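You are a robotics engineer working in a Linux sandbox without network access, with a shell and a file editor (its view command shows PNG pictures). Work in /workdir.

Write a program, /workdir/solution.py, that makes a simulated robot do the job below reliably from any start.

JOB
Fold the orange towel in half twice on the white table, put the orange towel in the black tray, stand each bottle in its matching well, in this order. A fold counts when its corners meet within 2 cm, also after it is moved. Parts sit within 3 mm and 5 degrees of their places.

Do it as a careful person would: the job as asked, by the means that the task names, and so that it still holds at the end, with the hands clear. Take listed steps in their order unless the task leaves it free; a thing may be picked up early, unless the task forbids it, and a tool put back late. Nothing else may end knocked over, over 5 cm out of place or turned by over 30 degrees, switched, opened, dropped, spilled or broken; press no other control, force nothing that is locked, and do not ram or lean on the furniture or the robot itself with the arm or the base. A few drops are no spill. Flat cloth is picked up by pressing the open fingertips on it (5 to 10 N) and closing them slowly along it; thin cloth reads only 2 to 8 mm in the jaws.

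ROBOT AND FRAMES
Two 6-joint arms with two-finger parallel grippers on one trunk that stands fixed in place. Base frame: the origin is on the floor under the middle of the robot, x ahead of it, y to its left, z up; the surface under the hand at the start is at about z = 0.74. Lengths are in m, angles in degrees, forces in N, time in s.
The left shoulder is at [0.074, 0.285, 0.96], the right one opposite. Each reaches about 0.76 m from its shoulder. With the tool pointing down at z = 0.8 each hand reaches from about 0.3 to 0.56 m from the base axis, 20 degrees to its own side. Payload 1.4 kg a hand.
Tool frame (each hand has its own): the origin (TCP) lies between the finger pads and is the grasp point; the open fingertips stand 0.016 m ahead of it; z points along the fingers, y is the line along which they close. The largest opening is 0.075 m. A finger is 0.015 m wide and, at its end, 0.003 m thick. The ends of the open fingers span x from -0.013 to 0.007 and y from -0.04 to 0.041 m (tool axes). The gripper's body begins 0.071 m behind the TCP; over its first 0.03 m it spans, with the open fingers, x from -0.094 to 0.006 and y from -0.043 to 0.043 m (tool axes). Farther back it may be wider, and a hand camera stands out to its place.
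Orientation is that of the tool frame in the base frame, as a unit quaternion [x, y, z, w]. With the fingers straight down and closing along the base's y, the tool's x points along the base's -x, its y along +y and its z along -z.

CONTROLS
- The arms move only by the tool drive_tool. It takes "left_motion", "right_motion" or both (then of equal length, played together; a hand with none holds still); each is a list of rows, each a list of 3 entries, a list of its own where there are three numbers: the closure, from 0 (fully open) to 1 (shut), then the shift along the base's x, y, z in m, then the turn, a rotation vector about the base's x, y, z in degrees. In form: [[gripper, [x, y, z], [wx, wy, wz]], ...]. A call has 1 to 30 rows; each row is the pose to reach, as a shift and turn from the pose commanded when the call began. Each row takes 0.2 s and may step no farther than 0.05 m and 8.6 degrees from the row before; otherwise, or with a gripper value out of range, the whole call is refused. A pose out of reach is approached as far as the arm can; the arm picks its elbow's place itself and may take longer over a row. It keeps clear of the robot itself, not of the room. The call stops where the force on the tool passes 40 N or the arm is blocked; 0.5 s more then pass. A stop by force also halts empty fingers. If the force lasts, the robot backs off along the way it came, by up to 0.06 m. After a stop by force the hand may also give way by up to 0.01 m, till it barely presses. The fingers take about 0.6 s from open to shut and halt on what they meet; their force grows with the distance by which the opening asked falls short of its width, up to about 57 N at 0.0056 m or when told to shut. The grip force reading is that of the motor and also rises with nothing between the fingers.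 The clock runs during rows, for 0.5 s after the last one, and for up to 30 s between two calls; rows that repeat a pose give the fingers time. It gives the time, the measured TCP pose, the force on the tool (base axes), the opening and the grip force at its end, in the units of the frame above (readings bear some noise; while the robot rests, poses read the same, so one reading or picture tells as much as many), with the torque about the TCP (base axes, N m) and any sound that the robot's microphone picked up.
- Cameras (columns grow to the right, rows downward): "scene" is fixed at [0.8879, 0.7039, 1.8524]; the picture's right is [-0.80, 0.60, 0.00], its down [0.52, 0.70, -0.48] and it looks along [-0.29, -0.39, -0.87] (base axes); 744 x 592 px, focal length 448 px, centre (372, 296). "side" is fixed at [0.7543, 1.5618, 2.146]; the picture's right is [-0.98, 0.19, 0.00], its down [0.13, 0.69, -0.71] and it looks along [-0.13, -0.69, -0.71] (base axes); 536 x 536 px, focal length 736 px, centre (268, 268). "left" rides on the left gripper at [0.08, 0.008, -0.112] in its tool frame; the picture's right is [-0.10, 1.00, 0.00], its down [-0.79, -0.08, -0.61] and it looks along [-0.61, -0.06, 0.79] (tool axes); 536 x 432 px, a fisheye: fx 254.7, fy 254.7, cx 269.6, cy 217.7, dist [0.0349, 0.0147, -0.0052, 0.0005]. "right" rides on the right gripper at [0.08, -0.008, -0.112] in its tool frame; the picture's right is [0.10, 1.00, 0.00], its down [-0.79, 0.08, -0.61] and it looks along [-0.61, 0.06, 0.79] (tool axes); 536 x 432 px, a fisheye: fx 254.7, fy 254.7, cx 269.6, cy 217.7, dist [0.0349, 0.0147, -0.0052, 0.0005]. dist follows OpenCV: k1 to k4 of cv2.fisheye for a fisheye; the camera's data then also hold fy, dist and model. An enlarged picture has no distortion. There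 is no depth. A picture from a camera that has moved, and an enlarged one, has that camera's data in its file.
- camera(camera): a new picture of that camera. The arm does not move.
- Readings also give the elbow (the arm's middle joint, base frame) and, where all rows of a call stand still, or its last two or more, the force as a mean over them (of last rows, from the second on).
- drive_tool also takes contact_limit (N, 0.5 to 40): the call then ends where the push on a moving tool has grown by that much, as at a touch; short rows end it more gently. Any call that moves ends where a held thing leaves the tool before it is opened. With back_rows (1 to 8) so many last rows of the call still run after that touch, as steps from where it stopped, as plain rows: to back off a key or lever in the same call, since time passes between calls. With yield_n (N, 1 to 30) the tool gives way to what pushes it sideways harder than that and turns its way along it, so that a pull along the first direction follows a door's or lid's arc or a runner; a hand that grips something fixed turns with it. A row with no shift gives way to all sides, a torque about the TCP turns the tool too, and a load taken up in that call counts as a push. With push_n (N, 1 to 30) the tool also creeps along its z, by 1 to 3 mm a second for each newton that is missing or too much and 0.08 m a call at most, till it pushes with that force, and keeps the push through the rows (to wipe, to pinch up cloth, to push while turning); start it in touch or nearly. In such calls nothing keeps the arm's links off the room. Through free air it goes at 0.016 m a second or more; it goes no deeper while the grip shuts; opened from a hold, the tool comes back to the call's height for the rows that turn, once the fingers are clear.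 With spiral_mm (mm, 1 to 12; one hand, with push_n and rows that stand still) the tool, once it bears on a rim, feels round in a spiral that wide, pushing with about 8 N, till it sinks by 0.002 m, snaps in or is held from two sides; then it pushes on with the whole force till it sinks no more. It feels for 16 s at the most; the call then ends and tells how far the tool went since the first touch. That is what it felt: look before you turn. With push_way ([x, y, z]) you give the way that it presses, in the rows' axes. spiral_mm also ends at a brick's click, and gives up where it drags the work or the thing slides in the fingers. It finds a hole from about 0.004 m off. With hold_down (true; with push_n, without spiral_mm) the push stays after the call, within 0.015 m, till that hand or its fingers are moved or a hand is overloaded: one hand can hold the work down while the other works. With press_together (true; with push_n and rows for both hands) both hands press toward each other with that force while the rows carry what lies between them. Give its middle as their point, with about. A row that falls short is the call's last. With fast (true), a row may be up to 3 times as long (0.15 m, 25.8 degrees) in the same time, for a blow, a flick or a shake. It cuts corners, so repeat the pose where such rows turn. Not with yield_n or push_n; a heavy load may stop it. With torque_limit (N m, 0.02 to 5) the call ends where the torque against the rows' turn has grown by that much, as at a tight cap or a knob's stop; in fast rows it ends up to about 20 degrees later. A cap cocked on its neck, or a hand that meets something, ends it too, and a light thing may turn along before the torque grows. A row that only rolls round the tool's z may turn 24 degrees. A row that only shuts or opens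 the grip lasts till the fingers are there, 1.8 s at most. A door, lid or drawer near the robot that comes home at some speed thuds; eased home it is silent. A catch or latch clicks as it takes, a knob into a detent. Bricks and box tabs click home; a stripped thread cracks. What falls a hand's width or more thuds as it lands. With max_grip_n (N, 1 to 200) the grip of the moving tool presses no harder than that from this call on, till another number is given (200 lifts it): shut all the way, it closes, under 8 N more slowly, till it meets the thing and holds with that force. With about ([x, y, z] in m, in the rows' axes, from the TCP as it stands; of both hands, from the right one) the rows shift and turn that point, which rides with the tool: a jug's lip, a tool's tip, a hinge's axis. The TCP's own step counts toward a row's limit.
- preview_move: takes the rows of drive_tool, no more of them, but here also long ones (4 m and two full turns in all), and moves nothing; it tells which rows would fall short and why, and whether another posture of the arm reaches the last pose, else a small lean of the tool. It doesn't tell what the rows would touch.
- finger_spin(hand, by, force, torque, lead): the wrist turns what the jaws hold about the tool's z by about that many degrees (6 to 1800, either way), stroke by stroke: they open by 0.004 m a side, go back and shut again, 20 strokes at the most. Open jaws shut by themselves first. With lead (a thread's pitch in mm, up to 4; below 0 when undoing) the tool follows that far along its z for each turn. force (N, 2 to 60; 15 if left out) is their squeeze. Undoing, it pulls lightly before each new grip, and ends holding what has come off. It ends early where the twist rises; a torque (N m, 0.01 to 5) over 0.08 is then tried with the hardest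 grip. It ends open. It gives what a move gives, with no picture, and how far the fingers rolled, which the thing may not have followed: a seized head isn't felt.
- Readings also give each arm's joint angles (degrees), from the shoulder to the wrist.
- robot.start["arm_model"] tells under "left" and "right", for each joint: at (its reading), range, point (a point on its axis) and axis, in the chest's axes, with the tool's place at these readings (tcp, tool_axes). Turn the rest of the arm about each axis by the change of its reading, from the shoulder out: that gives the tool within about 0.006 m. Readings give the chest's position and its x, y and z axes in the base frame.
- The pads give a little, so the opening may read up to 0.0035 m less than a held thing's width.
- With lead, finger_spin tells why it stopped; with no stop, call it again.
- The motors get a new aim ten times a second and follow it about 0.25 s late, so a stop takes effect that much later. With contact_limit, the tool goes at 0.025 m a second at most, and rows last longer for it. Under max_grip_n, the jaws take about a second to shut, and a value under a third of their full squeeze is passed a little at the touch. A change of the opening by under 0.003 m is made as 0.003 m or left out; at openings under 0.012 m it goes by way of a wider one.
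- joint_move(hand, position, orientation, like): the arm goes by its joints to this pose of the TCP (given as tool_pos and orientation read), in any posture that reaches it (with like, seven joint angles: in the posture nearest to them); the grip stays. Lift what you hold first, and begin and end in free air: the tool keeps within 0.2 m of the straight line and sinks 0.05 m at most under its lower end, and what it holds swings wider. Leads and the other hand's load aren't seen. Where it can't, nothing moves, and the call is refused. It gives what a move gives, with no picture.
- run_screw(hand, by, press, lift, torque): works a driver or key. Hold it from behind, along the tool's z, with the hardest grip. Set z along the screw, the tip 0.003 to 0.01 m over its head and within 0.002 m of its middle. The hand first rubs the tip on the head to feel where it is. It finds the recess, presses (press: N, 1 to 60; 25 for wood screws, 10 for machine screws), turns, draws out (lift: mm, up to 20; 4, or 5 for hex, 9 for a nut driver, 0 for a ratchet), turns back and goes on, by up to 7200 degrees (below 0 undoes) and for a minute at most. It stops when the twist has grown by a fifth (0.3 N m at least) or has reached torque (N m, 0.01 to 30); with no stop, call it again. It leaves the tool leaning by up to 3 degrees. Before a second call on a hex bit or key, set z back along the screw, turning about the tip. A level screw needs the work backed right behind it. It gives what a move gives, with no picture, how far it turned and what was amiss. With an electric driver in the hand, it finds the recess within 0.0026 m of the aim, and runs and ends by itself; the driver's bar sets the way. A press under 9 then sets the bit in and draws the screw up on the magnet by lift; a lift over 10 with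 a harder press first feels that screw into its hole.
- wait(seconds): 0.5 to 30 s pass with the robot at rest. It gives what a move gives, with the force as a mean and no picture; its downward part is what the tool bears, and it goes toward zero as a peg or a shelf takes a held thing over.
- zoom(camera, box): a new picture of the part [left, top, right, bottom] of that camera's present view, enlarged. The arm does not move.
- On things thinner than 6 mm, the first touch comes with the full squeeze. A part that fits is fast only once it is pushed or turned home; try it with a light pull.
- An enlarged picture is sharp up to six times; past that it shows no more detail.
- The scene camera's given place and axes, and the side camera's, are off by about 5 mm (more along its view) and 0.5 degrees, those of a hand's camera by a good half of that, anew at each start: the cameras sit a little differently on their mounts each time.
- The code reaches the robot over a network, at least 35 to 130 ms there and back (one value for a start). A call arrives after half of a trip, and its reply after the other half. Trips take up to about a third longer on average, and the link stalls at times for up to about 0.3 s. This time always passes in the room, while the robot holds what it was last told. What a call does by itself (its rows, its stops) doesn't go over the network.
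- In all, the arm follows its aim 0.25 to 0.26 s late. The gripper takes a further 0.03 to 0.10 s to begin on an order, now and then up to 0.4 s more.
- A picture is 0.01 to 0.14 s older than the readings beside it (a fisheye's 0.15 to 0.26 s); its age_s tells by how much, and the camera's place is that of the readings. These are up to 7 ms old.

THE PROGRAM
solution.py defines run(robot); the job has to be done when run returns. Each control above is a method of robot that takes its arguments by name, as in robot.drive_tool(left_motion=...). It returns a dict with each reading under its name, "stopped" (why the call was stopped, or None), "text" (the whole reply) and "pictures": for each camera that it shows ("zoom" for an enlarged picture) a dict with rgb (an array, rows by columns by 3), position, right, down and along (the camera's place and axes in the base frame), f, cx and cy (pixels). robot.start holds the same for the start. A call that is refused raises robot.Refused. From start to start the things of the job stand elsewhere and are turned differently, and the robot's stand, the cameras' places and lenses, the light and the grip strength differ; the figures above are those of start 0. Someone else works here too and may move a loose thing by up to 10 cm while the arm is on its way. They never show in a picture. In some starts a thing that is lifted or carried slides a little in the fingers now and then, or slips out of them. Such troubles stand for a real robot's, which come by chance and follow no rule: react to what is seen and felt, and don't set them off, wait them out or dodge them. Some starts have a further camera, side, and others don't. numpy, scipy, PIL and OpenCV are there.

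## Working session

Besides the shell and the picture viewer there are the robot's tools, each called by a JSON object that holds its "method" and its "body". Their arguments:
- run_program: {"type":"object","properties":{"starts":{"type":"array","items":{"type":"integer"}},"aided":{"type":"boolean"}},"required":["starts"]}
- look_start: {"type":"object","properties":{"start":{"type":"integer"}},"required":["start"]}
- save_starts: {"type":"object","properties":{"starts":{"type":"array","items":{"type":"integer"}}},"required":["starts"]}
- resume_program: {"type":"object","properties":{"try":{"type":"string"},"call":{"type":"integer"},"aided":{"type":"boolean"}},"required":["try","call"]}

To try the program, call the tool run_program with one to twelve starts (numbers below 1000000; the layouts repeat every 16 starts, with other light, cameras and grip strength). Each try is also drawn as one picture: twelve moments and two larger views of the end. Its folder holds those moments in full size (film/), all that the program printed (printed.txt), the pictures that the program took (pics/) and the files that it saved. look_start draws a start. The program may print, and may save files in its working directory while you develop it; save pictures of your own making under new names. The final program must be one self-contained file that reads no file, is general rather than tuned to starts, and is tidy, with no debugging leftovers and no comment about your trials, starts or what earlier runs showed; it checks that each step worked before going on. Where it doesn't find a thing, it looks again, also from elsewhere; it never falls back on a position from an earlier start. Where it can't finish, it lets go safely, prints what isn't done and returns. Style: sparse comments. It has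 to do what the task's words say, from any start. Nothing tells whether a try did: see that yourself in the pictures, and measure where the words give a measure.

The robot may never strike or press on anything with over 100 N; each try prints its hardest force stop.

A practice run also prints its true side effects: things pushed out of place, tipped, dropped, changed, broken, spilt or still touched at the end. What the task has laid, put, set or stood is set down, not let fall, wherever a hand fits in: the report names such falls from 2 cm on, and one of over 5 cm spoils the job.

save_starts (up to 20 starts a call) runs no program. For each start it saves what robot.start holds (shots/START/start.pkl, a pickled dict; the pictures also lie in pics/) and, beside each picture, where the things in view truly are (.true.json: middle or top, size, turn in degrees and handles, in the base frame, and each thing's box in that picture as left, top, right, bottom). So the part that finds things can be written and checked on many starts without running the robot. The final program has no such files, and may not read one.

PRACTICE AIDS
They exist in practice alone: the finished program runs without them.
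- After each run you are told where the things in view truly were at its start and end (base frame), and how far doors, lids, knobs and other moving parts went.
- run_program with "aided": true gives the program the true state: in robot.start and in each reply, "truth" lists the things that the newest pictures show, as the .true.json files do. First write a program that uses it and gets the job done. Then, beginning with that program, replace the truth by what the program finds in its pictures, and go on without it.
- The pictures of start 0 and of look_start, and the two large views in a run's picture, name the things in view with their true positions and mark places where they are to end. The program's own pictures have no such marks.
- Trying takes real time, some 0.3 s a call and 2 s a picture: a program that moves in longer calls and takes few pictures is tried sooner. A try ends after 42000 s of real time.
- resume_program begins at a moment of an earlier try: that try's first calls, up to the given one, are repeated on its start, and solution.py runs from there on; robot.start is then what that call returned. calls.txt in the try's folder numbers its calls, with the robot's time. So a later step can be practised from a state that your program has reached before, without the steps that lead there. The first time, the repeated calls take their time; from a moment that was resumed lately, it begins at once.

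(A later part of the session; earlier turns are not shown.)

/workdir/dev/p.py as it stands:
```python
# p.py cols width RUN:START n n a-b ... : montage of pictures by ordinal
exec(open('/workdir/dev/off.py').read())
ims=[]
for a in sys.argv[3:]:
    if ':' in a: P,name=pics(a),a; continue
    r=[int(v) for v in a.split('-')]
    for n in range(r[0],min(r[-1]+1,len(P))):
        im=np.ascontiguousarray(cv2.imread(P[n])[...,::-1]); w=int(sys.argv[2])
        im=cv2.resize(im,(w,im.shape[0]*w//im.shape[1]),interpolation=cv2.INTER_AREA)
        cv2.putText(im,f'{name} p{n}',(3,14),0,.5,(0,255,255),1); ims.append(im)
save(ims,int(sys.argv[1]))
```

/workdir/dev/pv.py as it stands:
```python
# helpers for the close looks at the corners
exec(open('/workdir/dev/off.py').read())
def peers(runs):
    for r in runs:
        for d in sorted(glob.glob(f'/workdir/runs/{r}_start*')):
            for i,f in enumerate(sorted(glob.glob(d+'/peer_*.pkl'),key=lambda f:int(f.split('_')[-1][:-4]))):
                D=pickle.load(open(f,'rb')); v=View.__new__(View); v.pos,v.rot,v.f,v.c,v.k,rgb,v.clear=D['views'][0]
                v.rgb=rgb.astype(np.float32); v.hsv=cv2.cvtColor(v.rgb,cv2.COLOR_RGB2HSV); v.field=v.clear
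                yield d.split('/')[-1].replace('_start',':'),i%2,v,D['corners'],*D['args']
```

```bash
cd /workdir && python3 dev/p.py 4 420 151:199 30-34 151:201 44-53 151:196 32 2>&1 | tail -1; cat src/d_arm.py
```

```text
class Kinematics:
    """Closed-form reach of one arm, with lengths taken from the arm model."""

    def __init__(self, model, chest):
        p, axes = np.array(model['point']), np.array(model['axis'])
        self.base, self.height = p[0][:2] + chest[:2], p[1][2] + chest[2]
        self.offset = dist(p[1][:2], p[0][:2])
        self.upper, self.fore = dist(p[3], p[1]), dist(p[4], p[3])
        self.kink = model['at'][3] - math.degrees(math.acos(unit(p[3] - p[1]) @ unit(p[4] - p[3])))
        centre = p[6] + axes[6] * ((p[5] - p[6]) @ axes[6])
        self.wrist = dist(centre, p[4])
        self.centre = np.array(model['tool_axes']) @ (centre - np.array(model['tcp']))

    def angles(self, pos, rot):
        """The six joints' angles for a pose, in radians, and how far the arm could still stretch."""
        w = pos + rot @ self.centre
        slew = math.atan2(w[1] - self.base[1], w[0] - self.base[0])
        c, s = math.cos(slew), math.sin(slew)
        x, y, z = (np.array([[c, s, 0], [-s, c, 0], [0, 0, 1]]) @ rot).T
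        pitch = math.atan2(z[0], z[2]) % (2 * math.pi)
        out = math.hypot(w[0] - self.base[0], w[1] - self.base[1]) - self.offset - self.wrist * math.sin(pitch)
        up = w[2] - self.height - self.wrist * math.cos(pitch)
        span = math.hypot(out, up)
        bend = math.acos(max(-1, min(1, (span ** 2 - self.upper ** 2 - self.fore ** 2) / (2 * self.upper * self.fore))))
        shoulder = math.atan2(out, up) - math.atan2(self.fore * math.sin(bend), self.upper + self.fore * math.cos(bend))
        roll = -math.atan2(*(v[0] * math.cos(pitch) - v[2] * math.sin(pitch) for v in (y, x)))
        side = -math.atan2(z[1], math.hypot(z[0], z[2]))
        return np.array([slew, shoulder, bend, pitch - shoulder - bend, side, roll]), self.upper + self.fore - span

    def pose(self, angles):
        links, slopes = np.array([self.upper, self.fore, self.wrist]), np.cumsum(angles[1:4])
        slew = cv2.Rodrigues(UP * angles[0])[0]
        rot = slew
        for axis in ([0, slopes[2], 0.0], [angles[4], 0, 0.0], [0.0, 0, angles[5]]):
            rot = rot @ cv2.Rodrigues(np.array(axis))[0]
        w = slew @ [self.offset + links @ np.sin(slopes), 0, self.height + links @ np.cos(slopes)]
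        return w + [*self.base, 0] - rot @ self.centre, rot

    def offset_pose(self, pos, rot, offsets):
        """The pose that results when the joints stand off by so much."""
        angles = self.angles(pos, rot)[0]
        moved, turned = self.pose(angles + offsets)
        return pos + moved - self.pose(angles)[0], turned

    def margin(self, pos, rot, offsets, most_roll):
        """Room left to the nearest limit, in degrees or, for the stretch, millimetres."""
        angles, stretch = self.angles(pos, rot)
        slew, shoulder, bend, wrist, side, roll = np.degrees(angles - offsets)
        return min(1000 * stretch, 170 - bend - self.kink, 88 - abs(wrist - self.kink), 88 - abs(side), most_roll - abs(roll),
                   118 - shoulder, shoulder + 60, 120 - abs(slew))


def between(a, b, t):
    """A pose between two; the hand turns about the vertical the way that faces away from the robot."""
    first, last = (Rot.from_matrix(pose[1] @ DOWN_POSE).as_euler('YXZ') for pose in (a, b))
    if angle(a[1], b[1]) < 60:
        rot = Rot.from_rotvec(Rot.from_matrix(b[1] @ a[1].T).as_rotvec() * t).as_matrix() @ a[1]
    else:
        rot = Rot.from_euler('YXZ', first + (last - first) * t).as_matrix() @ DOWN_POSE
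    return a[0] + (b[0] - a[0]) * t, rot


class Arm:
    """One arm: keeps the commanded pose, turns paths into rows and looks through the hand's camera."""

    def __init__(self, rig, hand):
        self.rig, self.hand = rig, hand
        start = rig.robot.start
        self.kin = Kinematics(start['arm_model'][hand], np.array(start['chest position']))
        self.white, self.floor = balance(start['pictures'][hand]['rgb']), TABLE
        self.offsets, self.mount, self.calibrated = np.zeros(6), np.zeros(3), 0.8
        self.aim, self.aim_rot, self.grip = self.pos, self.rot, closure(self.width)

    def true(self, pos, rot, sign=1):
        """A pose as read with the joints' offsets taken out or, with sign -1, the other way round."""
        return self.kin.offset_pose(pos, rot, sign * self.offsets)

    def correct(self, offsets):
        aim = self.true(self.aim, self.aim_rot, -1)
        self.offsets = offsets
        self.aim, self.aim_rot = self.true(*aim)

    def margin(self, pos, rot, most_roll=124):
        return self.kin.margin(pos, rot, self.offsets, most_roll)

    @property
    def read(self):
        last = self.rig.last
        return np.array(last[self.hand + '_tool_pos'], float), Rot.from_quat(last[self.hand + '_orientation']).as_matrix()

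    @property
    def pos(self):
        return self.true(*self.read)[0]

    @property
    def rot(self):
        return self.true(*self.read)[1]

    @property
    def width(self):
        return float(self.rig.last[self.hand + '_width'])

    @property
    def force(self):
        return np.array(self.rig.last[self.hand + '_contact_force'], float)

    @property
    def tips(self):
        return self.pos + self.rot @ TIPS

    @property
    def lowest(self):
        return self.tips[2] - np.abs(self.rot[2, :2]) @ [TIP_HALF, self.width / 2]

    def radial(self, point):
        return heading(point[:2] - self.kin.base)

    def eased(self, point, rot, need=16, about=TIPS):
        """The pose that puts a point of the tool here, leaned and rolled no more than the reach asks for."""
        best = (-1e9, None)
        for deg in sorted(range(-30, 80, 2), key=abs):
            lean = leaning(self.radial(point), deg) @ rot
            roll = math.degrees(self.kin.angles(point - lean @ about, lean)[0][5] - self.offsets[5])
            lean = lean @ turn(UP, np.clip(roll, -116, 116) - roll)
            pos = point - lean @ about
            best = max(best, (self.margin(pos, lean, 134) - 0.02 * abs(deg), (pos, lean)), key=lambda b: b[0])
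            if best[0] > need:
                break
        return best[1]

    def steps(self, path, step=0.04, count=None):
        """Poses one row apart along a path of (position, rotation)."""
        poses, a = [], (self.aim, self.aim_rot)
        for b in path:
            n = count or max(1, math.ceil(dist(a[0], b[0]) / step - 1e-6), math.ceil(angle(a[1], b[1]) / 7.4))
            while True:
                leg = [between(a, b, i / n) for i in range(n + 1)]
                if max(angle(u[1], v[1]) for u, v in zip(leg, leg[1:])) <= 7.5:
                    break
                n += 1
            poses, a = poses + leg[1:], b
        return poses

    def rows(self, poses):
        """The rows for these poses; the grip may be a list of closures, of which the last one stays."""
        origin, turned = self.true(self.aim, self.aim_rot, -1)
        grips = np.concatenate([np.atleast_1d(self.grip), np.full(len(poses), np.ravel(self.grip)[-1])])
        self.grip = float(grips[-1])
        return [[float(grip), (pos - origin).tolist(), Rot.from_matrix(rot @ turned.T).as_rotvec(degrees=True).tolist()]
                for grip, (pos, rot) in zip(grips, (self.true(*pose, -1) for pose in poses))]

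    def follow(self, path, step=0.04, **options):
        return self.rig.play({self: self.steps(path, step)}, **options)

    def shift(self, by, step=0.02, **options):
        return self.follow([(self.aim + by, self.aim_rot)], step, **options)

    def nudge(self, by, turned=np.eye(3), rise=0.02):
        """Corrects the pose by coming at it anew from above and from one side, so that the joints' friction always acts alike."""
        aim, rot = self.aim + by, turned @ self.aim_rot
        out = at(aim[:2] - self.kin.base, 0)
        aside = 0.01 * (np.cross(UP, out) - out)
        return self.follow([(aim + UP * rise + aside, rot), (aim + UP * rise * 0.6, rot), (aim, rot)], 0.012)

    def travel(self, pos, rot, width=None):
        """Goes to a pose by way of a height that is clear of all things."""
        if width is not None:
            self.grip = closure(width)
        a, b = (self.aim, self.aim_rot), (pos, rot)
        if dist(a[0][:2], b[0][:2]) > 0.03 or angle(a[1], b[1]) > 25:
            corners = [a] + [(at(p, max(p[2], TABLE + 0.17 + 0.06 * abs(r[2, 0]))), r) for p, r in (a, b)] + [b]
        else:
            corners = [a, b]
        path = []
        for u, v in zip(corners, corners[1:]):
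            n = math.ceil(max(dist(u[0], v[0]) / 0.04, angle(u[1], v[1]) / 6.5) - 1e-3)
            path += [self.eased(*between(u, v, (i + 1) / n), 10, np.zeros(3)) for i in range(n)]
        return self.follow(path[:-1] + [b], 0.044)

    def open(self, width, rows=2, **options):
        self.grip = closure(width)
        return self.rig.play({self: [(self.aim, self.aim_rot)] * rows}, **options)

    def shut_along(self, poses, lead, **options):
        """Shuts the fingers evenly along these poses; they are told to be shut some rows before the last."""
        self.grip = np.minimum(np.linspace(self.grip, 1 + (1 - self.grip) * lead / (len(poses) - lead), len(poses) + 1)[1:], 1)
        return self.rig.play({self: poses}, **options) or self.open(0, 5)

    def look(self):
        self.rig.wait()
        pic = self.rig.robot.camera(camera=self.hand)['pictures'][self.hand]
        view, (pos, rot) = View(pic, self.white), self.read
        view.pos, view.rot = self.pos + self.rot @ ((view.pos - pos) @ rot + self.mount), self.rot @ rot.T @ view.rot
        if self.width > MAX_OPEN - 0.002 and self.calibrated < 0.92:
            self.calibrate(view)
        hide_hand(view, self.pos, self.rot, self.width)
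        hide_plate(view)
        return view

    @staticmethod
    def coverage(points, pos, rot):
        """The share of these points that the camera sees past the fingers from a pose."""
        rays = unit((points - pos) @ rot - CAMERA)
        ahead = np.degrees(np.arctan2(-rays[:, 0], rays[:, 2]))
        return (ramp(ahead, -10, -4) * ramp(ahead, np.where(np.abs(rays[:, 1]) < 0.17, 48, 32), 26) * (np.abs(rays[:, 1]) < 0.7)).mean()

    def overlook(self, points):
        """Looks at these points from where the camera best takes them in."""
        middle, best = points.mean(0), (-1e9, None)
        for back, z, tilt, spin in itertools.product(np.arange(-0.06, 0.31, 0.03), np.arange(0.93, 1.14, 0.025),
                                                     range(0, 46, 5), (0, -30, 30)):
            out = self.radial(middle)
            pos, rot = at(middle[:2] - back * way(out), z), leaning(out, tilt) @ tool_rot(out + spin)
            if pos[0] < 0.2 or self.margin(pos, rot) < 12:
                continue
            eye = pos + rot @ CAMERA - middle
            slant = math.degrees(math.acos(unit(eye)[2]))
            score = self.coverage(points, pos, rot) - 0.003 * slant - 0.2 * np.linalg.norm(eye) - 0.0003 * abs(spin)
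            best = max(best, (score, (pos, rot)), key=lambda b: b[0])
        self.travel(*best[1], MAX_OPEN)
        return self.look()

    def peer(self, point):
        """Looks straight down on a point from close by."""
        self.travel(*self.eased(at(point, TABLE + 0.21), tool_rot(self.radial(point) - 90, -15), about=CAMERA), MAX_OPEN)
        return self.look()

    def vantages(self, points, count):
        """Poses that all have these points in view and differ as much as they can."""
        draws, poses = np.random.default_rng(0).uniform(-1, 1, (3000, 6)), []
        for x, y, z, spin, ahead, aside in draws:
            pos = at(points.mean(0)[:2] + [0.17 * x - 0.05, 0.28 * y], 1.01 + 0.08 * z)
            out = self.radial(pos)
            rot = leaning(out, 20 + 25 * ahead) @ leaning(out + 90, 25 * aside) @ tool_rot(out + 70 * spin)
            if pos[0] > 0.23 and self.margin(pos, rot) > 14:
                poses.append((self.coverage(points, pos, rot), pos, rot))
        poses = [pose[1:] for pose in sorted(poses, key=lambda pose: -pose[0])[:40]]
        angles = np.array([self.kin.angles(*pose)[0] for pose in poses]) * [1, 1, 1, 1, 1, 0.3]
        chosen = [0]
        while len(chosen) < count:
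            chosen.append(np.linalg.norm(angles[:, None] - angles[chosen], axis=-1).min(1).argmax())
        return [poses[i] for i in chosen]

    def calibrate(self, view):
        """Measures how the camera sits on its mount from the outline of the open fingers."""
        corners = np.array([[-0.0179, 0.0228], [0.0029, 0.0043], [0.0026, 0.0014], [-0.0067, 0.0013], [-0.032, 0.0062]])
        edge = np.concatenate([np.linspace(a, b, 4, endpoint=False) for a, b in zip(corners, corners[1:])])
        edge, pos, rot = at(edge + [0, MAX_OPEN / 2], 0.0185), self.pos, self.rot
        x, found = view.fit(lambda x: [(pos + (e + x) @ rot.T, 1) for e in (edge[::-1], edge * [1, -1, 1])], [0.004, 0.004, 0.005])
        if found > self.calibrated:
            self.mount, self.calibrated = self.mount - x, found
            view.pos = view.pos - rot @ x
            LOG('mount', self.hand, 1000 * self.mount, found)

    def park(self):
        side = math.copysign(1, self.kin.base[1])
        self.travel(*self.eased(np.array([0.28, 0.42 * side, 0.98]), tool_rot(20 * side)), MAX_OPEN)


class Rig:
    """Both arms and the latest readings."""

    def __init__(self, robot):
        self.robot, self.last = robot, robot.start
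        self.left, self.right = Arm(self, 'left'), Arm(self, 'right')

    def play(self, plans, **options):
        """Runs poses on one or both arms; tells whether they got there."""
        n = max(len(poses) for poses in plans.values())
        for i in range(0, n, 30):
            parts = {arm: (poses + poses[-1:] * n)[i:min(n, i + 30)] for arm, poses in plans.items()}
            self.last = self.robot.drive_tool(**options, **{arm.hand + '_motion': arm.rows(poses) for arm, poses in parts.items()})
            arrived, short = not self.last['stopped'], 'out of reach' in self.last['text']
            for arm, poses in parts.items():
                arm.aim, arm.aim_rot = poses[-1]
                astray = dist(arm.pos, arm.aim) > (0.012 if short else 0.045) or angle(arm.rot, arm.aim_rot) > (3 if short else 12)
                LOG('call', arm, astray)
                if astray or self.last['stopped']:
                    arm.aim, arm.aim_rot, arrived = arm.pos, arm.rot, False
            if not arrived:
                return False
        return True

    def together(self, paths, step=0.03, **options):
        """Moves both arms through paths of equally many legs, leg by leg in step."""
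        plans, start = {arm: [] for arm in paths}, {arm: (arm.aim, arm.aim_rot) for arm in paths}
        for legs in zip(*paths.values()):
            n = max(len(arm.steps([leg], step)) for arm, leg in zip(paths, legs))
            for arm, leg in zip(paths, legs):
                plans[arm] += arm.steps([leg], count=n)
                arm.aim, arm.aim_rot = leg
        for arm in paths:
            arm.aim, arm.aim_rot = start[arm]
        return self.play(plans, **options)

    def wait(self):
        self.last = self.robot.wait(seconds=0.5)
```

View /tmp/m.png

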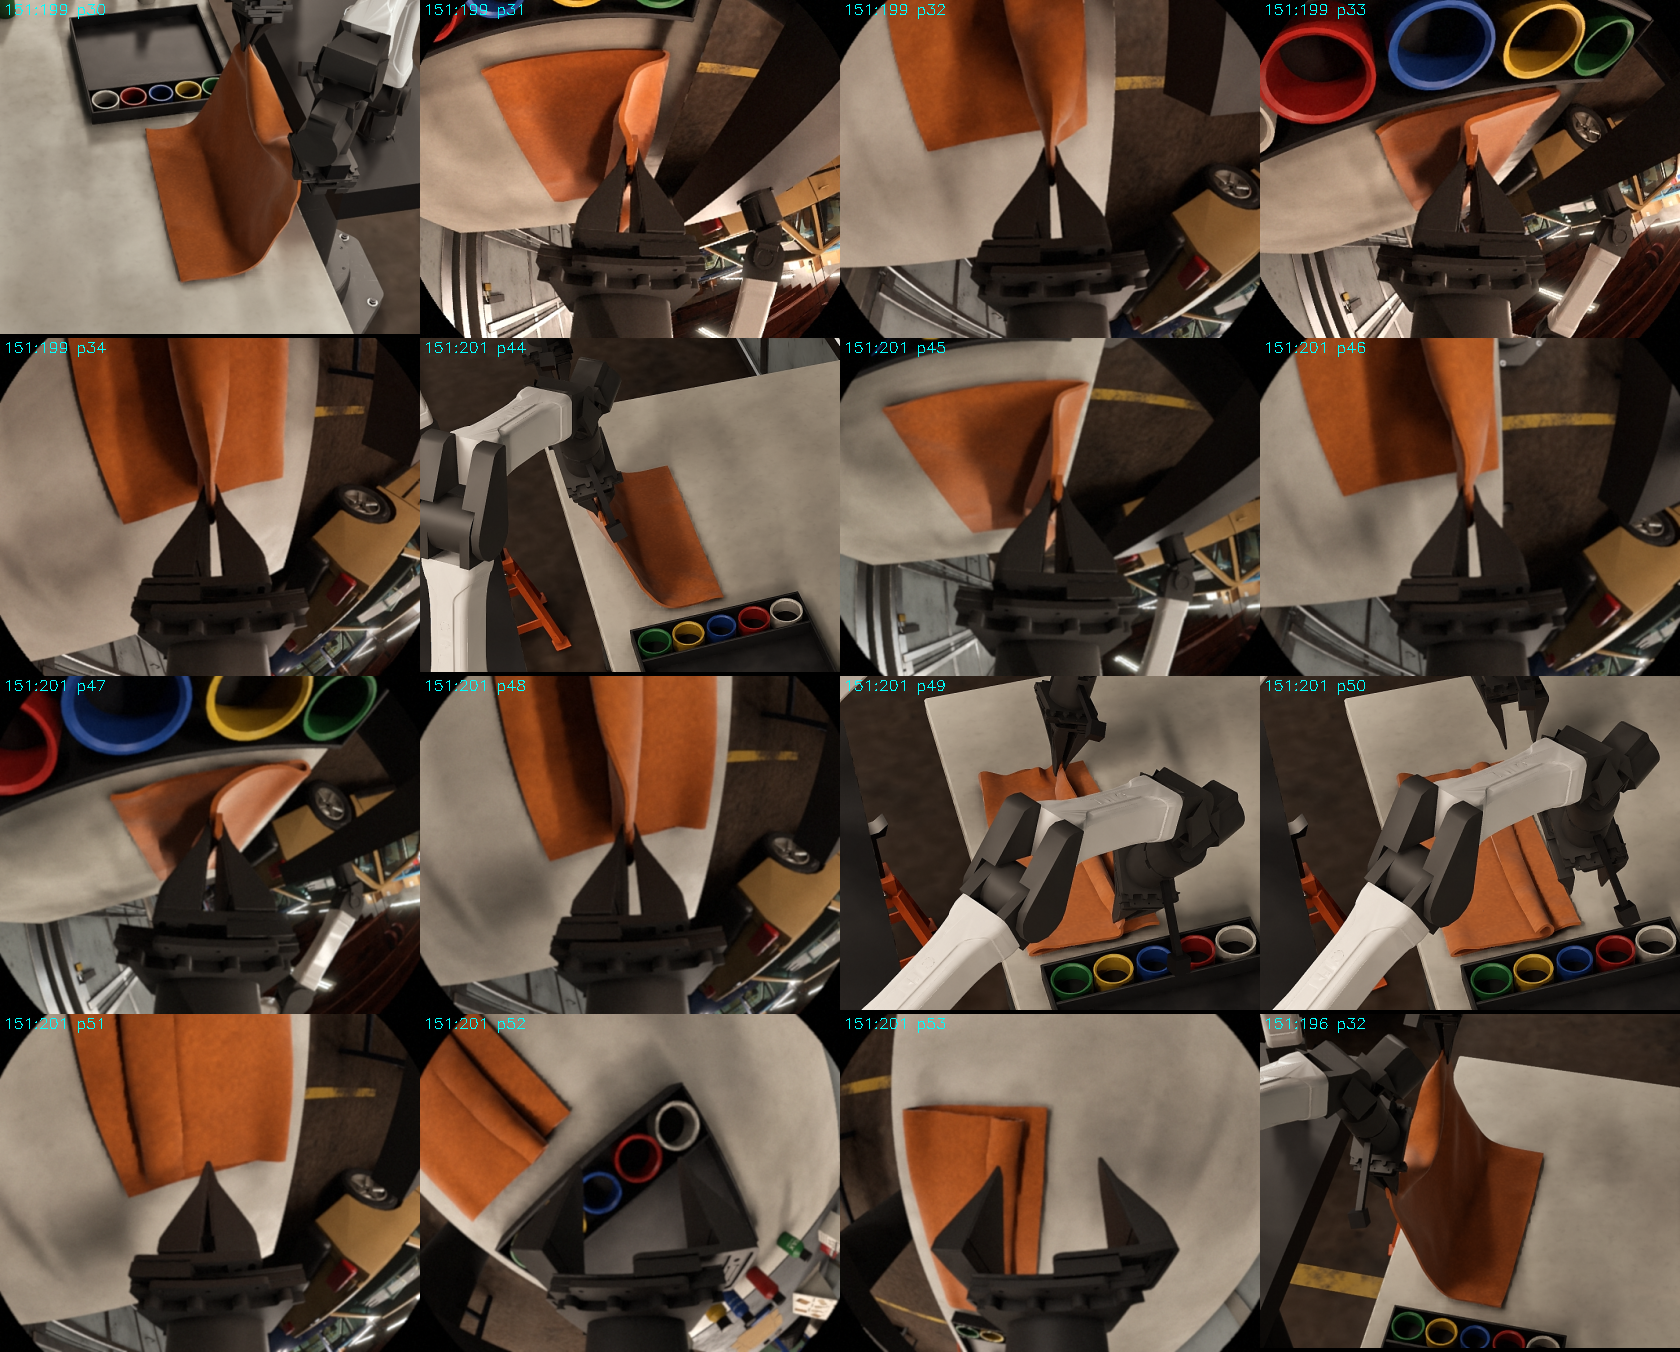

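```bash
cd /workdir && cat dev/f3.py; python3 dev/f3.py 145 146 147 | cut -c1-42,43-200 | sed 's/| 1[0-9][0-9] .*| end/| end/'; for s in 195 198 210 193; do echo == $s; awk '/stage take2/{f=1} f{print} /stage stow|do not meet/{exit}' runs/151_start$s/log.txt | grep -v 'snap\|hover' | cut -c1-170; done
```

```text
# f3.py RUNS: outline measures after fold 2 against the true layer offsets
import sys,glob,re,ast,numpy as np
rows=[]
for r in sys.argv[1:]:
  for d in sorted(glob.glob(f'/workdir/runs/{r}_start*'),key=lambda d:int(d.split('start')[-1])):
    L=open(d+'/log.txt').read()
    for part in L.split('stage take2')[1:]:
      if 'stage stow' not in part: continue
      raws=lambda s:[np.array(ast.literal_eval(x),float) for x in re.findall(r'raw (.*)',s)]
      pre=raws(L[:L.index(part)])[-1]; S=part.split('stage stow')[1].split('stage bottles')[0]; R=raws(S)
      if not R: continue
      far=np.argsort(-pre[:,0]); f=far[:2][np.argsort(pre[far[:2],2])]; n=far[2:][np.argsort(-pre[far[2:],2])]; o=[*f,*n]
      h=re.findall(r'oblong \((\S+) (\S+)\) (\S+) (\S+)',S)
      a=np.radians(float(h[0][3])-90); u=np.array([[np.cos(a),np.sin(a)],[-np.sin(a),np.cos(a)]])
      A=(R[0][o][1:,:2]-R[0][o[0],:2])@u.T
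      sp=lambda M:max(np.linalg.norm(p[:2]-q[:2]) for p in M for q in M)
      rows.append((sp(R[0]),f"{d[14:].replace('_start',':'):8} {sp(R[0]):2.0f} | "+' '.join(f'{x:3.0f},{y:3.0f}' for x,y in A)+' | '+' ; '.join(f'{float(x[0])*1000:.0f} {float(x[1])*1000:.0f} {float(x[2]):.2f}' for x in h[:3])+f' | end {sp(R[-1]):.0f}',A))
for r in sorted(rows,key=lambda r:r[0]): print(r[1])
X=np.array([r[2] for r in rows if r[0]<35]); print('mean',X.mean(0).round(1).ravel(),'sd',X.std(0).round(1).ravel())
145:167   9 |   4, -5   2,  1  -3,  1 | end 8
146:179   9 |   7,  1   7,  0  -0,  5 | end 11
147:183   9 |   4,  2   5, -2  -2,  4 | end 13
146:172   9 |   1,  3   7,  5  -2,  6 | end 14
145:164   9 |   8, -1   8, -4   0,  1 | end 11
145:169   9 |   8,  3   8, -0   1, -4 | end 12
146:180   9 |   8, -4   4,  1   2, -2 | end 16
145:160  10 |   5, -4   2,  2  -4, -2 | end 15
145:166  10 |   7, -0  10, -2   4, -4 | end 13
147:189  11 |   4,  6   8, -0  -2, -3 | end 12
147:182  11 |   9,  3  11,  1   3, -3 | end 9
145:165  12 |   8, -4   7,-10   3, -3 | end 14
145:171  12 |   6,-10   6, -3  -0, -8 | end 10
146:181  12 |   9, -1  11, -5   7,-10 | end 14
146:175  13 |   2, -4   7, -8   1,  3 | end 18
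147:188  13 |  11, -1  11, -7   4, -4 | end 12
147:191  13 |   4, -4  -1,  1  -7,  4 | end 24
145:170  14 |   1, -0   9,-10  -1, -5 | end 13
145:162  14 |   2,  2   8, -2  -4,  5 | end 14
147:200  14 |   7,  5  14, -4   2,  3 | end 16
147:190  14 |   1,  9   9,  3  -4,  9 | end 15
146:174  15 |   3,  2  13, -7   7,  3 | end 18
147:193  15 |   6, -6   3, -3  -8, -2 | end 35
146:184  15 |   2,  1  10, -9  -4, -2 | end 15
147:192  16 |  14, -3  16, -3   5,-11 | end 19
147:202  16 |   5,  5  11, -6  -1,  4 | end 13
146:178  16 |   2,  5  16, -0   7,  3 | end 13
145:163  17 |   5,  2   8,  3  -7, -4 | end 14
146:173  17 |  10, -4  17, -1   8,-11 | end 15
146:177  17 |  14, -8  17,  1  10,-11 | end 16
146:186  17 |  10, -7  13,-12   6, -7 | end 16
147:185  20 |   5, -1   8, -5 -12,  0 | end 17
145:161  21 |  11, -4  14,  2   9,-19 | end 18
145:168  27 |   0,  9  24, -4  -0,  7 | end 27
146:176  31 |  12,  3  31, -4  21, -9 | end 31
mean [ 6.2 -0.4 10.1 -2.6  1.  -1.9] sd [3.7 4.5 6.1 4.1 6.1 6.1]
== 195
[193 p46] stage take2
[202 p48] touch right floor 0.7496 miss [-0.2 -2.8] False (-3.7000 -3.6000 11.1000)
[203 p48] shut right [ 9.8 14.5 11.2] (-2.7000 -2.3000 5.5000)
[204 p48] held right 0.0035
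[212 p50] touch left floor 0.7411 miss [-1.3  3.2] False (-1.0000 1.6000 8.9000)
[217 p51] touch left floor 0.7412 miss [ 1.8 -1.4] False (-1.5000 1.2000 7.8000)
[218 p51] shut left [ 7.6 -1.3  5.3] (-1.7000 0.7000 5.9000)
[219 p51] held left 0.0086
[219 p51] insets (0.0252 0.0287) 0.1747 90.5970 (27.6222 28.4725)
   raw [[387, 242, 785], [718, 259, 756], [711, 259, 750], [395, 241, 774]]
   raw [[266, 241, 953], [452, 236, 756], [445, 237, 750], [269, 248, 936]]
[226 p54] lower right [0.4204 0.0916] (([0.444  0.0732] 0.8668))
[228 p55] lower left [0.4204 0.2656] (([0.4409 0.2471] 0.3789))
[228 p55] edge 0.1739 91.0236
[232 p56] lower right [ 5.2 -5.1] [ 0.6184  0.2821 -1.3526]
[234 p57] lower left [-0.8  5.9] [-3.1  1.  -1.4]
[235 p57] tips (([-12.1  27.5  33.6] 0.0038 -15 28) ([-37.9 -27.4  20.8] 0.0058 -24 28))
   raw [[427, 228, 783], [458, 241, 756], [452, 242, 749], [419, 235, 766]]
   raw [[454, 241, 760], [457, 243, 755], [450, 243, 748], [430, 239, 763]]
   raw [[454, 243, 759], [457, 243, 754], [450, 244, 747], [431, 240, 763]]
[252 p62] gap [ 5.   8.7 25.5] (ALL 26 (450 244 747) ((7 -1 7) (4 -1 12) (-19 -4 16)))
[252 p62] stage stow
== 198
[174 p44] stage take2
[183 p46] touch right floor 0.7489 miss [ 0.2911 -1.3771] False (-3.8000 -4.2000 10.1000)
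[184 p46] shut right [ 9.8 13.6 13.1] (-0.8000 -0.8000 5.0000)
[185 p46] held right 0.0035
[193 p48] touch left floor 0.7423 miss [-0.7  4.3] False (-1.9000 1.3000 9.8000)
[198 p49] touch left floor 0.7423 miss [ 1.3716 -0.8802] False (-1.7000 0.9000 6.9000)
[199 p49] shut left [ 6.6 -2.   5.3] (-1.9000 0.3000 4.8000)
[200 p49] held left 0.0050
[200 p49] insets (0.0247 0.0291) 0.1689 90.8741 (27.7823 28.2689)
   raw [[386, 237, 787], [708, 275, 754], [708, 272, 743], [386, 241, 764]]
   raw [[251, 236, 951], [427, 231, 755], [427, 228, 743], [248, 241, 928]]
[207 p52] lower right [0.4103 0.0803] (([0.428  0.0509] 1.0000))
[209 p53] lower left [0.4103 0.2489] (([0.416 0.225] 0.1077))
[209 p53] edge 0.1744 93.9392
[213 p54] lower right [5.  1.4] [-0.9 -4.2 -2.5]
[215 p55] lower left [2.4 3.8] [-4.   5.2 -1.1]
[216 p55] tips (([-15.2  23.4  28.3] 0.0034 -17 28) ([-35.6 -29.4  21.2] 0.0042 -26 28))
   raw [[402, 218, 778], [427, 239, 751], [427, 235, 744], [387, 221, 764]]
   raw [[425, 232, 759], [426, 239, 751], [426, 236, 743], [389, 224, 766]]
   raw [[428, 234, 759], [427, 239, 751], [427, 236, 743], [391, 225, 766]]
[233 p60] gap [-0.1  9.5 36.5] (ALL 39 (427 236 743) ((0 3 8) (1 -2 16) (-36 -11 23)))
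[233 p60] setback the corners do not meet
== 210
[380 p80] stage take2
[389 p82] touch right floor 0.7503 miss [-0.3 -6.7] False (-4.7000 -6.2000 7.8000)
[394 p83] touch right floor 0.7506 miss [2.1 0.3] False (-2.2000 -2.7000 4.6000)
[395 p83] shut right [ 6.1 11.4 11.4] (0.2000 -2.0000 3.5000)
[396 p83] held right 0.0036
[404 p85] touch left floor 0.7442 miss [-2.1  4. ] False (-3.4000 0.3000 13.2000)
[409 p86] touch left floor 0.7445 miss [-0.8897  1.2249] False (-3.2000 -0.7000 10.6000)
[410 p86] shut left [10.6 -0.7  5.4] (-3.4000 -0.3000 6.9000)
[411 p86] held left 0.0104
[411 p86] insets (0.0237 0.0283) 0.1737 89.7433 (27.4262 28.6733)
   raw [[389, 338, 788], [720, 362, 762], [720, 363, 743], [385, 340, 759]]
   raw [[241, 348, 959], [438, 351, 761], [437, 352, 743], [237, 352, 928]]
[418 p89] lower right [0.41   0.1871] (([0.4386 0.1815] 1.0000))
[420 p90] lower left [0.41   0.3603] (([0.4318 0.3468] 0.0000) ([0.4084 0.3657] 0.0000))
[420 p90] edge 0.1654 92.3506
[424 p91] lower right [4.5 1.2] [ 3.4 -6.7 -3. ]
[426 p92] lower left [-7.8 13.1] [3.1 1.7 2.9]
[427 p92] tips (([-12.5  26.2  35.5] 0.0036 -11 27) ([-34.5 -28.9  21.8] 0.0100 -18 29))
   raw [[414, 346, 789], [436, 356, 757], [437, 354, 743], [390, 348, 764]]
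   raw [[443, 356, 756], [436, 361, 752], [435, 358, 743], [428, 358, 772]]
   raw [[472, 351, 755], [467, 357, 752], [465, 355, 743], [458, 356, 770]]
[444 p97] gap [34.4  9.  14.5] (ALL 15 (465 355 743) ((2 2 9) (7 -4 12) (-7 1 27)))
[444 p97] setback the corners do not meet
== 193
[540 p104] stage take2
[549 p106] touch right floor 0.7464 miss [-0.1 -5.1] False (-3.9000 -3.6000 9.2000)
[554 p107] touch right floor 0.7466 miss [0.3222 0.4253] False (-2.3000 -3.4000 8.1000)
[555 p107] shut right [6.  7.1 7.4] (-1.1000 -1.3000 3.9000)
[556 p107] held right 0.0038
[564 p109] touch left floor 0.7414 miss [-1.   1.8] False (-2.3000 0.3000 10.4000)
[565 p109] shut left [14.8 -6.9  5.8] (-0.7000 0.0000 5.3000)
[566 p109] held left 0.0059
[566 p109] insets (0.0216 0.0314) 0.1582 89.7617 (28.1224 28.6315)
   raw [[374, 235, 765], [375, 250, 799], [691, 276, 750], [680, 278, 743]]
   raw [[253, 230, 929], [257, 245, 963], [440, 232, 750], [428, 235, 743]]
[573 p112] lower right [0.4173 0.0864] (([0.445  0.0576] 0.9292))
[575 p113] lower left [0.4173 0.2438] (([0.4343 0.2302] 0.1904))
[575 p113] edge 0.1729 93.5394
[579 p114] lower right [ 3.4 -6.1] [ 2.7 -8.2 -2.9]
[581 p115] lower left [0.4 5.4] [-6.8  9.9  0.6]
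[582 p115] tips (([-13.   29.2  30.1] 0.0035 -16 28) ([-31.9 -35.3  20.9] 0.0059 -25 29))
   raw [[404, 220, 763], [426, 238, 787], [440, 233, 750], [430, 234, 743]]
   raw [[443, 214, 764], [456, 228, 749], [444, 225, 747], [433, 227, 743]]
   raw [[445, 216, 764], [457, 229, 749], [446, 224, 747], [434, 227, 743]]
[599 p120] gap [15.   6.9 16.7] (ALL 23 (434 227 743) ((12 -3 4) (23 2 6) (11 -11 21)))
[599 p120] stage stow
```

```bash
cd /workdir && cat dev/pw.py; cat dev/off.py; python3 dev/pw.py 2 1 151
```

```text
# pw.py LAYERS RUNS: whole folded towel from the close look at the right corner; x up, y left
exec(open('/workdir/dev/pv.py').read())
ims=[]
for name,i,v,C,tip,out,layers,floor in peers(sys.argv[3:]):
    if layers!=int(sys.argv[1]) or i!=int(sys.argv[2]): continue
    a,b=way(out+45),way(out-45)
    if i: a,b=b,a
    u=np.arange(0.04,-0.11,-0.0004); w=np.arange(-0.11,0.04,0.0004)[::-1 if i else 1]
    g=at(tip+u[:,None,None]*a+w[None,:,None]*b,floor+.012*layers)
    im=np.ascontiguousarray((np.clip(v.sample(v.rgb,g),0,1.2)/1.2*255).astype(np.uint8))
    cv2.circle(im,(100 if i else 275,100),3,(0,255,255),-1); cv2.line(im,(10,20),(60,20),(0,0,255),2)
    cv2.putText(im,name,(70,25),0,.6,(0,0,255),1); ims.append(im)
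save(ims,4)
import sys,json,glob,os,pickle,time
exec(''.join(open(f).read() for f in sorted(glob.glob('/workdir/src/[a-h]*.py'))))
np.set_printoptions(precision=4,suppress=True,linewidth=200)
def pic_of(f):
    j=json.load(open(f[:-4]+'.json')); j['rgb']=cv2.imread(f)[...,::-1]; return j
def tool_of(pic,hand):
    s=1 if hand=='right' else -1
    r,a=unit([0.10*s,1.0,0]),unit([-0.61,0.06*s,0.79]); a=unit(a-r*(a@r)); M=np.array([r,np.cross(a,r),a]).T
    R=np.array([pic['right'],pic['down'],pic['along']]).T@M.T
    return np.array(pic['position'])-R@[.08,-.008*s,-.112],R
def load(f,hand='right',width=.075):
    if not os.path.exists(os.path.dirname(f)+f'/000_{hand}.png'):
        import shutil; [shutil.copy(g,os.path.dirname(f)) for g in glob.glob(sorted(glob.glob('/workdir/runs/*_start'+f.split('_start')[-1].split('/')[0]+f'/pics/000_{hand}.png'))[0][:-4]+'.*')]
    p=pic_of(f); v=View(p,balance(pic_of(os.path.dirname(f)+f'/000_{hand}.png')['rgb'])); v.raw=np.ascontiguousarray(p['rgb'])
    v.tcp,v.R=tool_of(p,hand)
    if 'hide_hand' in globals(): hide_hand(v,v.tcp,v.R,width)
    return v
def draw(v,lines,im=None,col=(0,255,255),k=1):
    im=cv2.resize(v.raw,None,fx=k,fy=k,interpolation=cv2.INTER_CUBIC) if im is None else im
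    for p,s in lines: cv2.polylines(im,[(((v.project(p)+.5)*k-.5)*8).astype(np.int32)],False,col,1,cv2.LINE_AA,3)
    return im
def save(ims,cols,w=None,out='/tmp/m.png'):
    w=w or ims[0].shape[1]; ims=[cv2.resize(i,(w,int(i.shape[0]*w/i.shape[1])),interpolation=cv2.INTER_AREA) for i in ims]
    h=max(i.shape[0] for i in ims); ims=[np.pad(i,((0,h-i.shape[0]),(0,0),(0,0))) for i in ims]
    ims+=[ims[0]*0]*(-len(ims)%cols)
    cv2.imwrite(out,np.vstack([np.hstack(ims[k:k+cols]) for k in range(0,len(ims),cols)])[...,::-1])
def pics(d):
    d=d if '/' in d else glob.glob(f'/workdir/runs/{d.replace(":","_start")}')[0]
    P=sorted([f for f in glob.glob(d+'/pics/*.png') if '/000_' not in f],key=lambda f:int(os.path.basename(f).split('_')[0]))
    import re; n=int(re.findall(r'^\[\d+ p(\d+)\]',open(d+'/log.txt').read(),re.M)[-1]) if os.path.exists(d+'/log.txt') else len(P)
    return [None]+P[max(0,len(P)-n):]
LOG=lambda *a: None
def calibrated(f,s,hand='right',width=.075):
    """A saved picture as a View in the calibrated frame."""
    v=load(f,hand,width); arms,tray=pickle.load(open(f'/workdir/dev/starts/{s}_cal.pkl','rb')); st=pickle.load(open(f'/workdir/dev/starts/{s}.pkl','rb'))
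    k=Kinematics(st['arm_model'][hand],np.array([0,0,.96])); p,R=k.offset_pose(v.tcp,v.R,arms[hand][0])
    v.pos,v.rot,v.tcp,v.R=p+R@((v.pos-v.tcp)@v.R+arms[hand][1]),R@v.R.T@v.rot,p,R
    v.tray=Tray(tray['middle'],0); vars(v.tray).update(tray)
    return v
```

View /tmp/m.png

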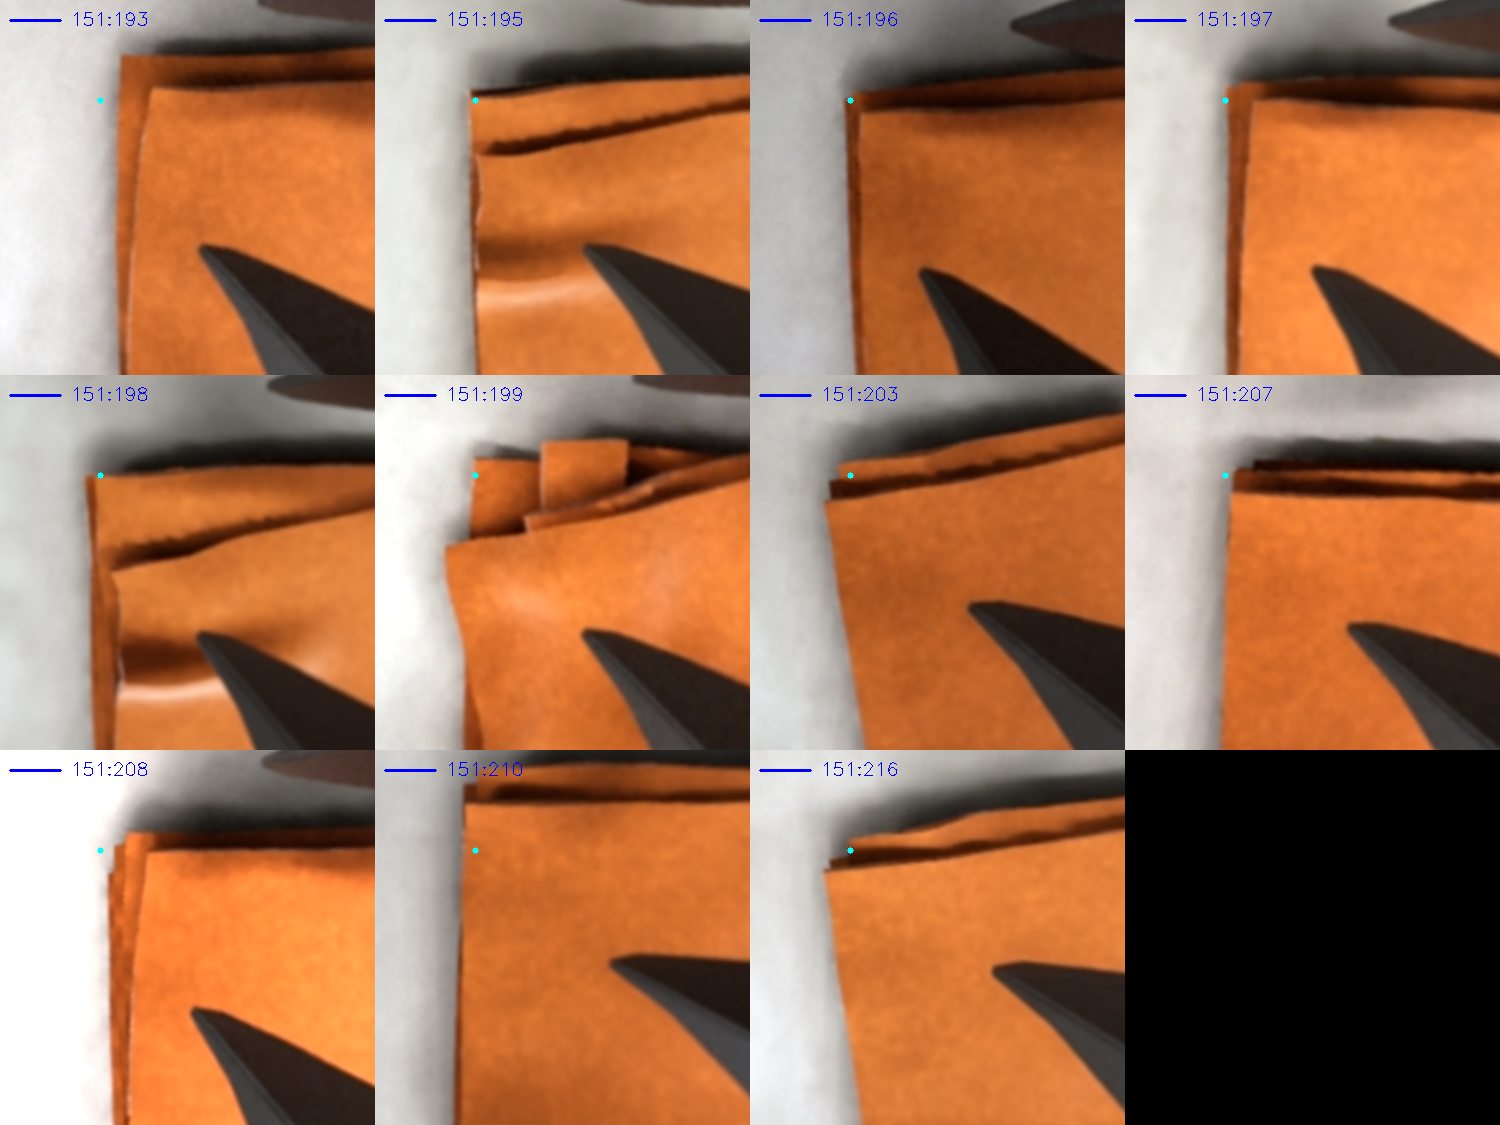

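```bash
cd /workdir; cat dev/s_pl.py; cat dev/s_ir.py | head -40; nproc; tail -3 runs/151_start195/calls.txt | cut -c1-200; sed -n '250,254p' runs/151_start195/calls.txt | cut -c1-160; cat src/a_geometry.py
```

```text
def stage(robot):
    rig, tray = resumed(robot)
    _state['most'] = 330
    job, arm = TowelJob(rig, tray), rig.left
    job.middle = np.array([max(job.brink + 0.15, 0.41) - SIDE / 4, job.low[1] + 0.09])
    job.folds, job.refolds = 1, 0
    job.reopen()
    job.fold_along()
exec(open('/workdir/dev/x_new.py').read())


def stage(robot):
    rig, tray = resumed(robot)
    job = TowelJob(rig, tray)
    job.middle = np.array([0.33, 0.106])
    shape, box = job.measure(SIDE / 2)
    FL, FR = box[2], box[3]
    across = heading(FL - FR)
    u, v = way(across - 90), way(across)
    L, R = rig.left, rig.right
    mid = box.mean(0)
    def put(arm, xy, z, yaw, first=False):
        pose = arm.eased(at(xy, z), tool_rot(yaw, 20))
        if first:
            arm.travel(*pose, 0.0 if arm is L else 0.0)
        else:
            arm.follow([pose], 0.008)
    L.park()
    p = FR - 0.018 * u + 0.016 * v
    put(R, p, TABLE + 0.07, across, True)
    sag = (R.aim - R.pos)[:2]
    put(R, p + sag, TABLE + 0.004, across)
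    LOG('press', R.tips, R.force); snap(rig, mid, 0.76, 0.13)
    put(R, p + sag, TABLE + 0.07, across); snap(rig, mid, 0.76, 0.13)
    put(R, p + sag, TABLE + 0.004, across)
    q = FL - 0.09 * u - 0.02 * v
    put(L, q, TABLE + 0.07, across - 180, True)
    sag = (L.aim - L.pos)[:2]
    put(L, q + sag, TABLE + 0.011, across - 180)
    LOG('press', L.tips, L.force); snap(rig, mid, 0.76, 0.13)
    put(L, q + sag + 0.07 * u, TABLE + 0.011, across - 180)
    LOG('press', L.tips, L.force); snap(rig, mid, 0.76, 0.13)
    put(L, q + sag + 0.07 * u, TABLE + 0.07, across - 180)
    R.shift(UP * 0.08); R.park(); L.park()
    snap(rig, mid, 0.76, 0.13)
2
448 643.8 s camera
449 646.7 s drive_tool
450 647.5 s drive_tool
250 381.6 s drive_tool
251 382.7 s wait
252 383.0 s camera
253 387.9 s drive_tool
254 389.0 s wait
"""Folds a towel twice, lays it in the tray and stands the bottles in their wells."""
import contextlib
import copy
import functools
import itertools
import math
from collections import namedtuple

import cv2
import numpy as np
from scipy.optimize import least_squares
from scipy.spatial.transform import Rotation as Rot

TABLE = 0.74
MAX_OPEN = 0.075
UP = np.array([0.0, 0.0, 1.0])
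DOWN_POSE = np.diag([-1.0, 1.0, -1.0])
TIPS = np.array([0.0, 0.0, 0.016])
TIP_HALF = 0.0035
PLATE = np.array([0.163, 0.44, 0.885])
CAMERA = np.array([0.08, 0.0, -0.112])
FINGER = np.array([[0.004, 0, 0.016], [0.004, 0.003, 0.016], [-0.003, 0, 0.016], [0.006, 0.025, -0.05],
                   [0.006, 0.025, -0.065], [0.006, 0, -0.065], [-0.07, 0, -0.065]])


class Setback(Exception):
    """A step did not work out and has to be begun anew."""


def unit(v):
    v = np.asarray(v, float)
    return v / (np.linalg.norm(v, axis=-1, keepdims=True) + 1e-12)


def dist(a, b):
    return float(np.linalg.norm(np.asarray(a, float) - np.asarray(b, float)))


def at(xy, z):
    xy = np.asarray(xy, float)[..., :2]
    return np.concatenate([xy, np.broadcast_to(z, xy.shape[:-1])[..., None]], -1)


def heading(v):
    return math.degrees(math.atan2(v[1], v[0]))


def way(deg):
    return np.stack([np.cos(np.radians(deg)), np.sin(np.radians(deg))], -1)


def wrap(deg, period=360.0):
    return (deg + period / 2) % period - period / 2


def turn(axis, deg):
    return cv2.Rodrigues(unit(axis) * math.radians(deg))[0]


def swing(a, b):
    """The least turn that takes one direction into another."""
    return turn(np.cross(a, b), math.degrees(math.atan2(np.linalg.norm(np.cross(a, b)), np.dot(a, b))))


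def angle(r0, r1):
    return math.degrees(math.acos(np.clip((np.trace(r0.T @ r1) - 1) / 2, -1, 1)))


def lattice(low, high, cell):
    return np.stack(np.meshgrid(*(np.arange(a, b, cell) for a, b in zip(low, high))), -1)


def ramp(x, zero, one):
    return np.clip((x - zero) / (one - zero), 0, 1)


def tool_rot(yaw, tilt=0.0):
    """Fingers down, leaning by tilt towards yaw, closing level and across yaw."""
    return turn(UP, yaw) @ turn([0, 1, 0], -tilt) @ DOWN_POSE


def leaning(toward, deg):
    """Swings fingers that point down by deg towards a heading."""
    return turn(at(way(toward - 90), 0), deg)


def plate_gap(points):
    """Distance of points from the plate that carries the arms."""
    return np.max([points[..., 0] - PLATE[0], np.abs(points[..., 1]) - PLATE[1], points[..., 2] - PLATE[2], 0.83 - points[..., 2]], 0)


def closure(width):
    return float(np.clip(1 - width / MAX_OPEN, 0, 1))
```

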